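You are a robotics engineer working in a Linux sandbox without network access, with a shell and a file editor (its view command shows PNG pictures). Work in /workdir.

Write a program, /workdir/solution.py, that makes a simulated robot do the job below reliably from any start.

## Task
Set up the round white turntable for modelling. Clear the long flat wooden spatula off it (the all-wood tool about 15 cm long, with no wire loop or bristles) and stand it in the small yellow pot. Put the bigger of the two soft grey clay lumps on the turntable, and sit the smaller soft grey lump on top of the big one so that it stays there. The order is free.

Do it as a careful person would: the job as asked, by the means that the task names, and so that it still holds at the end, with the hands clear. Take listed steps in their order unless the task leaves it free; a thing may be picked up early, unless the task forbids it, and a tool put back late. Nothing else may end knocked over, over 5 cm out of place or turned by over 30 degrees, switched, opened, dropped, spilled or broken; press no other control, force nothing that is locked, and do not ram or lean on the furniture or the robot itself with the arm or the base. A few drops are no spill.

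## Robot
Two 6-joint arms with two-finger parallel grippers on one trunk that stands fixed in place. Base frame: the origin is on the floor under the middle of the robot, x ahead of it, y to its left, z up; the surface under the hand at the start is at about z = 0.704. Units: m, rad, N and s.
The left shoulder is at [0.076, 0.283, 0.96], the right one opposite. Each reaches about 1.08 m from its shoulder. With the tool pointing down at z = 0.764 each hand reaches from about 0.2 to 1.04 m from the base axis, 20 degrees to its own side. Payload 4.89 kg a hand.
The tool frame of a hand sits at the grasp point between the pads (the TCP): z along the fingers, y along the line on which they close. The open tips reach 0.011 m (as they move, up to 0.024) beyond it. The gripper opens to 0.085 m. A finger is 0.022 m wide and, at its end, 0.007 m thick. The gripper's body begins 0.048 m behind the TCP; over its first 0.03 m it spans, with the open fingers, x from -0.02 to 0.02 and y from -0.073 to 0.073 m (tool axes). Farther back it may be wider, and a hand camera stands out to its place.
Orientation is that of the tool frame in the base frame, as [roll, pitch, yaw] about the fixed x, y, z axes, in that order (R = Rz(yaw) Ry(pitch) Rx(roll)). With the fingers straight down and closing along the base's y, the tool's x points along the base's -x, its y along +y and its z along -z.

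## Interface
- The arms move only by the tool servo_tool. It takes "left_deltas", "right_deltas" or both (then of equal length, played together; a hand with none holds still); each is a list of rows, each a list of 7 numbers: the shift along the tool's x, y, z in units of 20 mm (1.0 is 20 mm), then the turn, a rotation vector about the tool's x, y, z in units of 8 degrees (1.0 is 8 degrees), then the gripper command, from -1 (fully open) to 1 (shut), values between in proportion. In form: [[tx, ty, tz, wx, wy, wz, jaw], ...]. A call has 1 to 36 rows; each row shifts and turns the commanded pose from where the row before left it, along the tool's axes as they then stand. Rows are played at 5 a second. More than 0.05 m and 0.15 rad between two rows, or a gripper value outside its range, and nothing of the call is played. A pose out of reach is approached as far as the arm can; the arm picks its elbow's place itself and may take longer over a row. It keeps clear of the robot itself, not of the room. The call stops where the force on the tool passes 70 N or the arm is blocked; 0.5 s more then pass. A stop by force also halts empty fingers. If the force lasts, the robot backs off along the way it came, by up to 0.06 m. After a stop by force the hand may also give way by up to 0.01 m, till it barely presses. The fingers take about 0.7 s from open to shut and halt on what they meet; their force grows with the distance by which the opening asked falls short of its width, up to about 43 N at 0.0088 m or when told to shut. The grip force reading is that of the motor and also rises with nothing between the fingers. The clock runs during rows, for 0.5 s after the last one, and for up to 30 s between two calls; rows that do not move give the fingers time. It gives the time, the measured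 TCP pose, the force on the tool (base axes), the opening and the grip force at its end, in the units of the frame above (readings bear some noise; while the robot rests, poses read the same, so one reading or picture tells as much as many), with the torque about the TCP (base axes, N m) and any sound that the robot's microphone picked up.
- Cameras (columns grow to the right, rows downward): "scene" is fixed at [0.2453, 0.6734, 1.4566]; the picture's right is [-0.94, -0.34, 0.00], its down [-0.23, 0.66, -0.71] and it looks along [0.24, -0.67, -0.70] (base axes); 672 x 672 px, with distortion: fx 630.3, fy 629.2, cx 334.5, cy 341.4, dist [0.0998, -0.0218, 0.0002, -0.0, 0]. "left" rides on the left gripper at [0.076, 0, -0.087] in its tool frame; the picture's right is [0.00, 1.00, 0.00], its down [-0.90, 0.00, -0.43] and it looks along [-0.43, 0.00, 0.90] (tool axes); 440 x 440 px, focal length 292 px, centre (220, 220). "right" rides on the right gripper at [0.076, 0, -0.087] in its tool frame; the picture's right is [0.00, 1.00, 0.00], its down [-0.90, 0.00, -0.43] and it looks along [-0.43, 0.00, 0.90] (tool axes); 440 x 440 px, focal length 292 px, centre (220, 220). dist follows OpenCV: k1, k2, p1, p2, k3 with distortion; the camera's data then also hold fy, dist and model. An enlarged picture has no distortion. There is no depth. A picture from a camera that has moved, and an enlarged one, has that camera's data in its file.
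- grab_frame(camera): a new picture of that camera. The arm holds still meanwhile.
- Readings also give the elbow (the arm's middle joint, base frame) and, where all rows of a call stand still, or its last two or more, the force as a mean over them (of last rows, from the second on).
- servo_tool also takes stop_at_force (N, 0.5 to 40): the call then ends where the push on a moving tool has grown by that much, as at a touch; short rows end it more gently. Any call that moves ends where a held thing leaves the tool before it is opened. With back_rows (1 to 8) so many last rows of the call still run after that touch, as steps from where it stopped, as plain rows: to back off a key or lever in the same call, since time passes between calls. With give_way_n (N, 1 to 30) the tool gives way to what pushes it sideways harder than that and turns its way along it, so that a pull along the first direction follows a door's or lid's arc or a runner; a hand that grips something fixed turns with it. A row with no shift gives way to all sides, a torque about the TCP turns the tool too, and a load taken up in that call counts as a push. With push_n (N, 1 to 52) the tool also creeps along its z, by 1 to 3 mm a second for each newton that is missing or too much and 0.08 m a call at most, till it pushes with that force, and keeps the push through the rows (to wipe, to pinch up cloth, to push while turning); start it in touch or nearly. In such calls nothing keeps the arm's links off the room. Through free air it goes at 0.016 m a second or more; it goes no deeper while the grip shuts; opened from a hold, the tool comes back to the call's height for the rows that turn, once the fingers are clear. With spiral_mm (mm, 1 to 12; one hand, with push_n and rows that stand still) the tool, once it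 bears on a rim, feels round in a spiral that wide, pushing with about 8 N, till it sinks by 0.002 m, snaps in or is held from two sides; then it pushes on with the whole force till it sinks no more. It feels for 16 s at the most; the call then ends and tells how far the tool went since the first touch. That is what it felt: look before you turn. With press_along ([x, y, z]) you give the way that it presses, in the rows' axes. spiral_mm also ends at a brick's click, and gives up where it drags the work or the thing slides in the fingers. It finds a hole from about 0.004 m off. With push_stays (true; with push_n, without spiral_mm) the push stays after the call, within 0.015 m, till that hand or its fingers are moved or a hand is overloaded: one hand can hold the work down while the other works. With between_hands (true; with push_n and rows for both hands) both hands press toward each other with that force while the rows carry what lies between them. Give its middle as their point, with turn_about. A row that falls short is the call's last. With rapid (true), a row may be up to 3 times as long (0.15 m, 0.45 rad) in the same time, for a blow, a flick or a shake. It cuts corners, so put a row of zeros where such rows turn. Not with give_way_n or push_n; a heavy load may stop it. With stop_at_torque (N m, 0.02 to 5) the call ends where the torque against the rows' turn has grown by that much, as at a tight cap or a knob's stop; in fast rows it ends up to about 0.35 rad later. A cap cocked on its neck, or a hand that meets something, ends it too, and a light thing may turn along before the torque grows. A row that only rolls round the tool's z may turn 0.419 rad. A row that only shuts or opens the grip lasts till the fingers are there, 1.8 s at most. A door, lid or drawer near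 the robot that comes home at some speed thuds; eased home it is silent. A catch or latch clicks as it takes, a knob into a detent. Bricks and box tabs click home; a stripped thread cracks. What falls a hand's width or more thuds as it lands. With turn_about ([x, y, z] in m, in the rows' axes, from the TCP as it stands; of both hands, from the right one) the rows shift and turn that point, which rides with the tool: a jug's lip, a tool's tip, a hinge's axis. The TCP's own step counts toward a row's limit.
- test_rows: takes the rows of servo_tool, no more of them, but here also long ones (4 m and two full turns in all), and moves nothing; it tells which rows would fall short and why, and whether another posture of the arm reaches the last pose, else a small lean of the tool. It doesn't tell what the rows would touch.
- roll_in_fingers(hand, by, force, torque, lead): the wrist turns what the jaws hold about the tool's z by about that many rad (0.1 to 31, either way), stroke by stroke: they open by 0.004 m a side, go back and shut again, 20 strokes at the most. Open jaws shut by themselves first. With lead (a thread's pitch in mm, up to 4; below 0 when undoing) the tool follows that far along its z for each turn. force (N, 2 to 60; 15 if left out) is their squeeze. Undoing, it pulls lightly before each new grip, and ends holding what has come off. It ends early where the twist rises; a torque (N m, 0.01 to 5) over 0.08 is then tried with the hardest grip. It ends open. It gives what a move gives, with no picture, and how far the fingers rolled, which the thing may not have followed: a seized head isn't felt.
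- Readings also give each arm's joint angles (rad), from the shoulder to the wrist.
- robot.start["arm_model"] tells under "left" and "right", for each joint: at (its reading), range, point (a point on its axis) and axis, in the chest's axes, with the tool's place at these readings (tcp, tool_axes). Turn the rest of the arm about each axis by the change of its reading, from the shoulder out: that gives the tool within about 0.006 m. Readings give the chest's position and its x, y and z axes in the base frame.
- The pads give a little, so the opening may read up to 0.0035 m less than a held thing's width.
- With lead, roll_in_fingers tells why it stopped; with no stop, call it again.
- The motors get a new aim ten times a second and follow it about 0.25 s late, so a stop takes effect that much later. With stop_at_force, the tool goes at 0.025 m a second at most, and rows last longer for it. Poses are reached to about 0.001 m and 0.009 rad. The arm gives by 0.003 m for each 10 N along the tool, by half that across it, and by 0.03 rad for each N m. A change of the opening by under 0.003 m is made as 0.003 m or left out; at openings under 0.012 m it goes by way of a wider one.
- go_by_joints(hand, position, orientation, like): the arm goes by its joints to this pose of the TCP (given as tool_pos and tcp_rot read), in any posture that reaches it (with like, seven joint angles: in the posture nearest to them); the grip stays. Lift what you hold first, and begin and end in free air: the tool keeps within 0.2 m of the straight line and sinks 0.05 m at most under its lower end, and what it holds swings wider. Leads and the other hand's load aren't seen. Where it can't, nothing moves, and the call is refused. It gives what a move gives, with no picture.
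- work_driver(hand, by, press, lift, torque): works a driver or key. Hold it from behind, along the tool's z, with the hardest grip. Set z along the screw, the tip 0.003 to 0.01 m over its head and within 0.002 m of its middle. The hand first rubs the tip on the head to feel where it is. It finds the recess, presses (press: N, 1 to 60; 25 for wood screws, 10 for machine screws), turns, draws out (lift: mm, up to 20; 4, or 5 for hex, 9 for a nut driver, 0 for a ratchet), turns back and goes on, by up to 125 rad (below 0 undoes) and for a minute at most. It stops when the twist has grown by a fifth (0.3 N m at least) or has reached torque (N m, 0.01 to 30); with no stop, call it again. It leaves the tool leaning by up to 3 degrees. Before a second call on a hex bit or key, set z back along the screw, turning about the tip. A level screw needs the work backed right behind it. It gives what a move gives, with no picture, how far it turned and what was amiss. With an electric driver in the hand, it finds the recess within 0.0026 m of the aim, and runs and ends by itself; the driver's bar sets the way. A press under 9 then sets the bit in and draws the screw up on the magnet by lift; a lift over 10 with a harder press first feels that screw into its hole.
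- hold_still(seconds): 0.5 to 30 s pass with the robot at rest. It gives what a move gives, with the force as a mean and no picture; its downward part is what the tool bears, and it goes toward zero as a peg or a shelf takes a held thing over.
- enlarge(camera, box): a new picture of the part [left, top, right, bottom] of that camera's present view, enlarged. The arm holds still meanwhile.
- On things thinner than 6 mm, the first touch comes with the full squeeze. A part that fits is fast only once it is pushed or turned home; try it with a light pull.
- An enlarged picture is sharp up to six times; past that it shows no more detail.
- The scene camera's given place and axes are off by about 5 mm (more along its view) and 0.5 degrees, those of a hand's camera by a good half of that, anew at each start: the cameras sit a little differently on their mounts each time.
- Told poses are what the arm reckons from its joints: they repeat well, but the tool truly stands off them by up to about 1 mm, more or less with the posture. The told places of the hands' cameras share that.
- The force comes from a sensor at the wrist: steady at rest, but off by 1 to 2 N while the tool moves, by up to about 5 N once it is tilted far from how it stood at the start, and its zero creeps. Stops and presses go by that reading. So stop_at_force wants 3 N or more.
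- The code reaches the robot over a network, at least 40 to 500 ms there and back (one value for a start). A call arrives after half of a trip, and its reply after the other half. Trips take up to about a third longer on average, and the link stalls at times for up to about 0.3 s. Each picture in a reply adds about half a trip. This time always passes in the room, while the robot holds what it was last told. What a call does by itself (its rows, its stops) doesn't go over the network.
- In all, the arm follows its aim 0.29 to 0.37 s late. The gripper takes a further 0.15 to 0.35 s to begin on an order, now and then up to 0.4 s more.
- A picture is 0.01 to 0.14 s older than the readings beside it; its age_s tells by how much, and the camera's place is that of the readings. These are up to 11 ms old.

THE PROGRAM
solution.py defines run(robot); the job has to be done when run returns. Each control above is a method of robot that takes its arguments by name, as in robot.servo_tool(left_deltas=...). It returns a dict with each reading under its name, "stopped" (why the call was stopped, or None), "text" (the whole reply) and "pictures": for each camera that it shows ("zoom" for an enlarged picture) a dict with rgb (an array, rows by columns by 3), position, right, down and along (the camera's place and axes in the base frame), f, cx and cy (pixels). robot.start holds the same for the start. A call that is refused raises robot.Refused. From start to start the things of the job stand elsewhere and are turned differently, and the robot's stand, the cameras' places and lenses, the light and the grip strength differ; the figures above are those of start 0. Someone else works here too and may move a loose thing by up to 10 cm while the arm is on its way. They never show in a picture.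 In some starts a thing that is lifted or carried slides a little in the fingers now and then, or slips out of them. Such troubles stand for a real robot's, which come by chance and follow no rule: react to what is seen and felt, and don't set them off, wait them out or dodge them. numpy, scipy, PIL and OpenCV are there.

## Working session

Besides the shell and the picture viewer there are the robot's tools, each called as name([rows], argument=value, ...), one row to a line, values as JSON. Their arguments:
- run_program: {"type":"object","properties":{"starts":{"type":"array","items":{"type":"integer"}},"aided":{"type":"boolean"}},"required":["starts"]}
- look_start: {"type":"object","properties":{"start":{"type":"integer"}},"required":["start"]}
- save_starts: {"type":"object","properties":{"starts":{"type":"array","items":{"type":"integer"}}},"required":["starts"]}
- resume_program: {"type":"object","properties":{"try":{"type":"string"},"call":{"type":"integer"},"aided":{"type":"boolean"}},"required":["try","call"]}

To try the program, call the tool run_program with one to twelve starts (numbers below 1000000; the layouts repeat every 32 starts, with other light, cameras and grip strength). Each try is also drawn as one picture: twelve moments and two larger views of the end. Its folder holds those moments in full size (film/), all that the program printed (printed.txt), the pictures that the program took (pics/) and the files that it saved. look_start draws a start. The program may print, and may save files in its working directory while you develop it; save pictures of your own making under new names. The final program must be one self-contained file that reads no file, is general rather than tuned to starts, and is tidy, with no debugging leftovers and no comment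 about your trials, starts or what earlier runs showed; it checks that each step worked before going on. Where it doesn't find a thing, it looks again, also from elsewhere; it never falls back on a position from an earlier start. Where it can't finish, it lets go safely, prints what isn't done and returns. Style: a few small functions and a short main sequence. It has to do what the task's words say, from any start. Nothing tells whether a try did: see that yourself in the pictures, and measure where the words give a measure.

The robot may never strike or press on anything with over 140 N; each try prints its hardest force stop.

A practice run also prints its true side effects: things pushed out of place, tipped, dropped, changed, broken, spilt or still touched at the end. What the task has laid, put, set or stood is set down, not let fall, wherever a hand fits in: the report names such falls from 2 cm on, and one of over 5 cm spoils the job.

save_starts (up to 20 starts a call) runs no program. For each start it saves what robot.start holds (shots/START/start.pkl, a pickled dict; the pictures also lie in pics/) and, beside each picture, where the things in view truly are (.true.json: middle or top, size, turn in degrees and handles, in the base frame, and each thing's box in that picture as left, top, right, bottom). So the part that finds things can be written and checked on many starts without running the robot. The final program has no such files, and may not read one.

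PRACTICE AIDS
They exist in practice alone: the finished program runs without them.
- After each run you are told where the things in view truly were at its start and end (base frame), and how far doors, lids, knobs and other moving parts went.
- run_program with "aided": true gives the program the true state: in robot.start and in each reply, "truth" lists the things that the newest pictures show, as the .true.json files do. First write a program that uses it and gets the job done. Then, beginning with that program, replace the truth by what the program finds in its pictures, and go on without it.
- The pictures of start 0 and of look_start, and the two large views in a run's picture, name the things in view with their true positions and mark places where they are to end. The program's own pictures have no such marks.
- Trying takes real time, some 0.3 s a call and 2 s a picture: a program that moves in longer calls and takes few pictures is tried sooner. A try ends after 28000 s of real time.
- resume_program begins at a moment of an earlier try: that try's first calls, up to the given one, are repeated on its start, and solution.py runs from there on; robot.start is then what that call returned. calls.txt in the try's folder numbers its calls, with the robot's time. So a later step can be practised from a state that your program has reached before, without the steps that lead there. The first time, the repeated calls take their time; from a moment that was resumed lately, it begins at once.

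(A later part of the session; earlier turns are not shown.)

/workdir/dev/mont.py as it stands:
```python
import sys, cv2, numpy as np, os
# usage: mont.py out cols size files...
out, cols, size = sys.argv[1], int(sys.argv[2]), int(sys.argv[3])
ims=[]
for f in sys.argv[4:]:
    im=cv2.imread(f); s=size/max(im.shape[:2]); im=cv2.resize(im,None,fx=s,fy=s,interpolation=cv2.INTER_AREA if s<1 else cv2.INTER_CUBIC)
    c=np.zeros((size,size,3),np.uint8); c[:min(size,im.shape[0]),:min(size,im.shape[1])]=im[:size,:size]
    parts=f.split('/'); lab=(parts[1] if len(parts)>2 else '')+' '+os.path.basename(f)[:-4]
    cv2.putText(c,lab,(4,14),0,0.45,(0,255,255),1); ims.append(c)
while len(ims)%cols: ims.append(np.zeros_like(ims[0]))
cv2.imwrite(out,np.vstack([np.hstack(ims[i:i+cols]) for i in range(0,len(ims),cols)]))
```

resume_program(try="011_start3", call=65, aided=true)

```text
start 3: the program ran to its end; ended at 93 s after 1 calls; force stops 0; side effects: spatula is still touched; picture: runs/013_start3/film.png
truly, at the start (base frame, m): wooden modelling spatula middle [0.847, 0.036, 0.783], turned -23.0 degrees; pinch pot top [0.495, -0.29, 0.709], turned -90.0 degrees; big clay lump middle [0.494, -0.053, 0.715]; middle of the turntable top [0.828, 0.047, 0.78], turned -90.0 degrees; small clay lump middle [0.525, -0.171, 0.714]; dark purple paint cap middle [0.785, -0.38, 0.845], turned -90.0 degrees; neon yellow paint cap middle [0.722, -0.467, 0.854], turned -90.0 degrees; blue paint tube middle [0.69, -0.406, 0.813], turned -98.0 degrees; glue cap middle [0.798, -0.318, 0.825], turned -90.0 degrees; neon pink paint cap middle [0.841, -0.346, 0.858], turned -90.0 degrees; lime pencil middle [0.765, -0.26, 0.803], turned 0.0 degrees; white tissue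 ball middle [0.695, -0.342, 0.77], turned -90.0 degrees; frosted can cap middle [0.844, -0.446, 0.901], turned -90.0 degrees; black pastel box middle [0.748, -0.313, 0.77], turned -78.0 degrees; varnish spray button middle [0.844, -0.446, 0.902], slid to -0.0 (shut 0.0, open 0.003); dry clay scrap middle [0.775, 0.255, 0.772], turned -115.0 degrees
truly, at the end (base frame, m): wooden modelling spatula middle [0.573, -0.232, 0.835], turned 79.0 degrees; pinch pot top [0.495, -0.29, 0.709], turned -90.0 degrees; big clay lump middle [0.494, -0.053, 0.715]; middle of the turntable top [0.828, 0.047, 0.78], turned -90.0 degrees; small clay lump middle [0.525, -0.171, 0.714]; yellow pinch pot middle [0.495, -0.29, 0.734], turned -90.0 degrees; white tissue ball middle [0.695, -0.342, 0.77], turned -90.0 degrees; blue paint tube middle [0.69, -0.406, 0.813], turned -98.0 degrees; lime pencil middle [0.765, -0.26, 0.803], turned 0.0 degrees; black pastel box middle [0.748, -0.313, 0.77], turned -78.0 degrees; blue tube's cap middle [0.69, -0.406, 0.752], turned -98.0 degrees; glue cap middle [0.798, -0.318, 0.825], turned -90.0 degrees; dark purple paint cap middle [0.785, -0.38, 0.845], turned -90.0 degrees; small glue bottle middle [0.798, -0.318, 0.782], turned -90.0 degrees; dark purple paint bottle middle [0.785, -0.38, 0.794], turned -90.0 degrees; neon yellow paint cap middle [0.722, -0.467, 0.854], turned -90.0 degrees
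truly, parts that move: varnish spray button slides from 0 (shut) to 3 (open) mm: -0 at the start, -0 to -0 on the way, -0 at the end; turntable plate turns from 0 (shut) to 360 (open) degrees: -0 at the start, -0.1 to 0.3 on the way, -0.1 at the end; fixative spray button slides from 0 (shut) to 3 (open) mm: -0 at the start, -0 to -0 on the way, -0 at the end
[ 0.4274     -0.2232      0.8618     80.19075209 14.89690267  0.32043545]
13
    #1 t92.6 [0.57, -0.2477, 0.8605] o0.0133 g34.1 F[0.1, 0.5, -0.3] 
    #1 TRUE wooden modelling spatula [0.573, -0.232, 0.835] yaw=79.0 tilt=3
    #1 TRUE big clay lump [0.494, -0.053, 0.715] top_z=0.736
    #1 TRUE small clay lump [0.525, -0.171, 0.714] top_z=0.73
    #1 TRUE yellow pinch pot [0.495, -0.29, 0.734] yaw=-90.0 tilt=0
clock: 92.6
left_tool_pos: [0.57, -0.2477, 0.8605]
left_tcp_rot: [-3.14, 0.414, -1.74]
left_ft_force: [0.1, 0.5, -0.3]
left_torque: [-0.06, -0.02, 0.0]
left_opening: 0.0133
left_gripper_force: 34.1
left_joint angles: [0.85, 1.349, 0.0, 0.08, 1.162, 1.89, 2.293]
left_elbow: [0.329, 0.104, 1.0528]
left hand out of reach, approached as far as the arm can: row 7 (row 7: the arm is stretched; short by  [  0.57        -0.2477       0.8605      80.30534365 -23.72045272
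  -0.09125233]
```

View /workdir/dev/v.png

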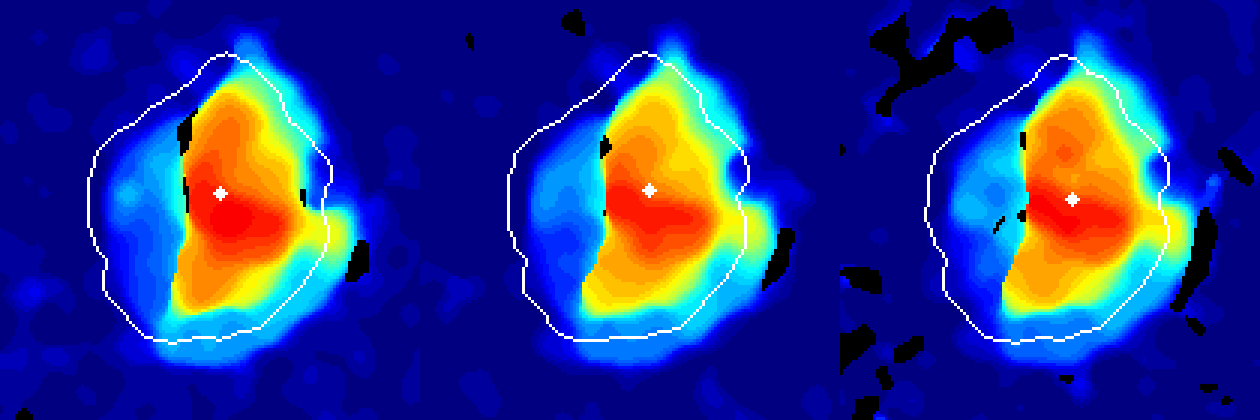

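View /workdir/dev/v2.png

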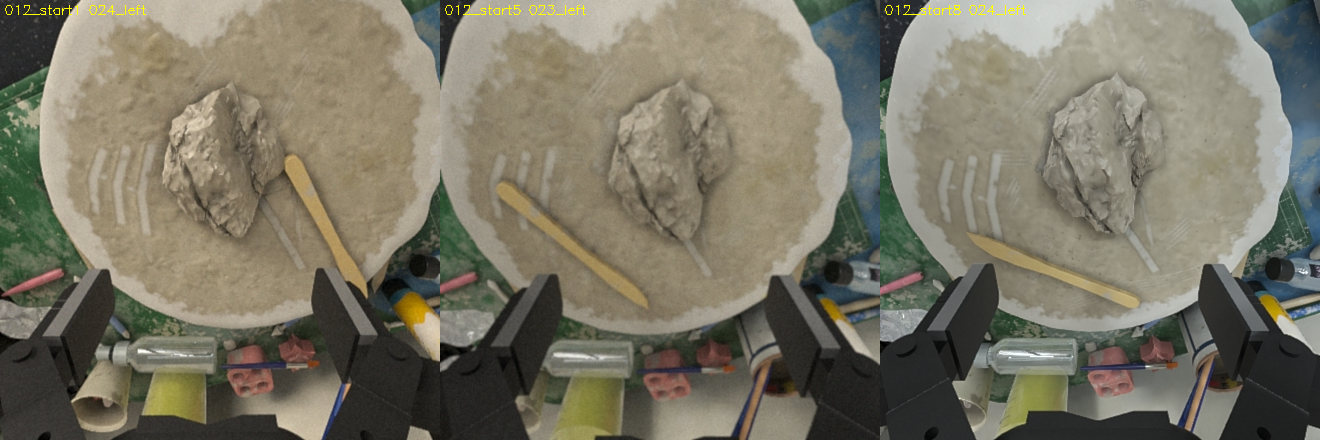

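```bash
cd /workdir && R=runs/011_start18/pics; python3 dev/mont.py dev/v.png 3 440 $R/055_left.png $R/057_left.png $R/069_left.png $R/071_left.png $R/073_left.png $R/156_left.png;  grep -v "^    #[0-9]* t[0-9]" runs/011_start18/printed.txt | grep -v "lump\|test" | cut -c1-150
```

```text
    #1 TRUE wooden modelling spatula [0.895, 0.108, 0.783] yaw=-92.0 tilt=0
    #3 TRUE yellow pinch pot [0.495, -0.29, 0.734] yaw=-90.0 tilt=0
calibration [array([ 0.48854536, -0.04743816,  0.704     ]), array([ 0.49308194, -0.04679129,  0.704     ])]
search pot [ 0.45  -0.08   0.744] [ 0.4921 -0.2896  0.704 ]
search turntable [0.75  0.08  0.774] [0.8296 0.0459 0.779 ]
search turntable [0.83  0.046 0.779] [0.828  0.0468 0.78  ]
search spatula [0.828 0.047 0.78 ] [0.8964 0.1058 0.7816]
spatula [[0.8978, 0.1802, 0.7799], [0.8951, 0.0313, 0.7833]] [  0.897   0.127   0.804 -91.027 -26.32    0.   ]
    #45 TRUE wooden modelling spatula [0.896, 0.109, 0.813] yaw=-92.0 tilt=0
    #46 TRUE wooden modelling spatula [0.424, -0.227, 0.828] yaw=78.0 tilt=41
in hand [133 303] [33.246  0.085] [ 0.1  0.3  1.6 -1.9] 0.35
    #48 TRUE wooden modelling spatula [0.492, -0.297, 0.848] yaw=77.0 tilt=75
pot [ 0.493  -0.2889  0.704 ] [[1.7205789 0.4749437]]
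in hand [134 324] [25.361  0.092] [ 0.   0.   0.1 -0.5] 0.45
    #50 TRUE wooden modelling spatula [0.492, -0.297, 0.798] yaw=77.0 tilt=75
    #51 TRUE wooden modelling spatula [0.492, -0.297, 0.782] yaw=77.0 tilt=75
    #52 TRUE wooden modelling spatula [0.488, -0.317, 0.783] yaw=78.0 tilt=74
    #53 TRUE wooden modelling spatula [0.489, -0.318, 0.769] yaw=80.0 tilt=52
stands? None
stand_spatula: the spatula is not standing in the pot
search spatula [ 0.493 -0.289  0.704] None
search spatula [ 0.45  -0.08   0.744] None
search spatula [0.75  0.08  0.744] None
search spatula [0.6   0.    0.744] None
search spatula [0.4   0.15  0.744] None
search spatula [ 0.4   -0.3    0.744] [ 0.4874 -0.3314  0.7849]
spatula [[0.4932, -0.3011, 0.747], [0.4817, -0.3618, 0.8229]] [ 0.488 -0.327  0.816 79.218 25.855 -0.   ]
    #116 TRUE wooden modelling spatula [0.489, -0.318, 0.799] yaw=79.0 tilt=51
    #117 TRUE wooden modelling spatula [0.431, -0.211, 0.825] yaw=79.0 tilt=40
in hand [192 316] [31.873  0.11 ] [-0.3 -0.1  1.4  3. ] 0.37
    #119 TRUE wooden modelling spatula [0.492, -0.289, 0.858] yaw=79.0 tilt=75
pot [ 0.4925 -0.2884  0.704 ] [[1.0573299 0.4838157]]
in hand [191 345] [22.299  0.116] [-0.3 -0.2 -0.5  4.2] 0.45
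    #121 TRUE wooden modelling spatula [0.492, -0.289, 0.806] yaw=79.0 tilt=75
    #122 TRUE wooden modelling spatula [0.492, -0.289, 0.782] yaw=79.0 tilt=75
    #122 TRUE yellow pinch pot [0.494, -0.287, 0.734] yaw=-88.0 tilt=0
    #123 TRUE wooden modelling spatula [0.488, -0.31, 0.784] yaw=79.0 tilt=75
    #124 TRUE wooden modelling spatula [0.489, -0.315, 0.77] yaw=80.0 tilt=52
stands? [[0.492, -0.313, 0.767], [0.481, -0.363, 0.822]]
again [ 0.0004 -0.001   0.    ]
again None
again None
```

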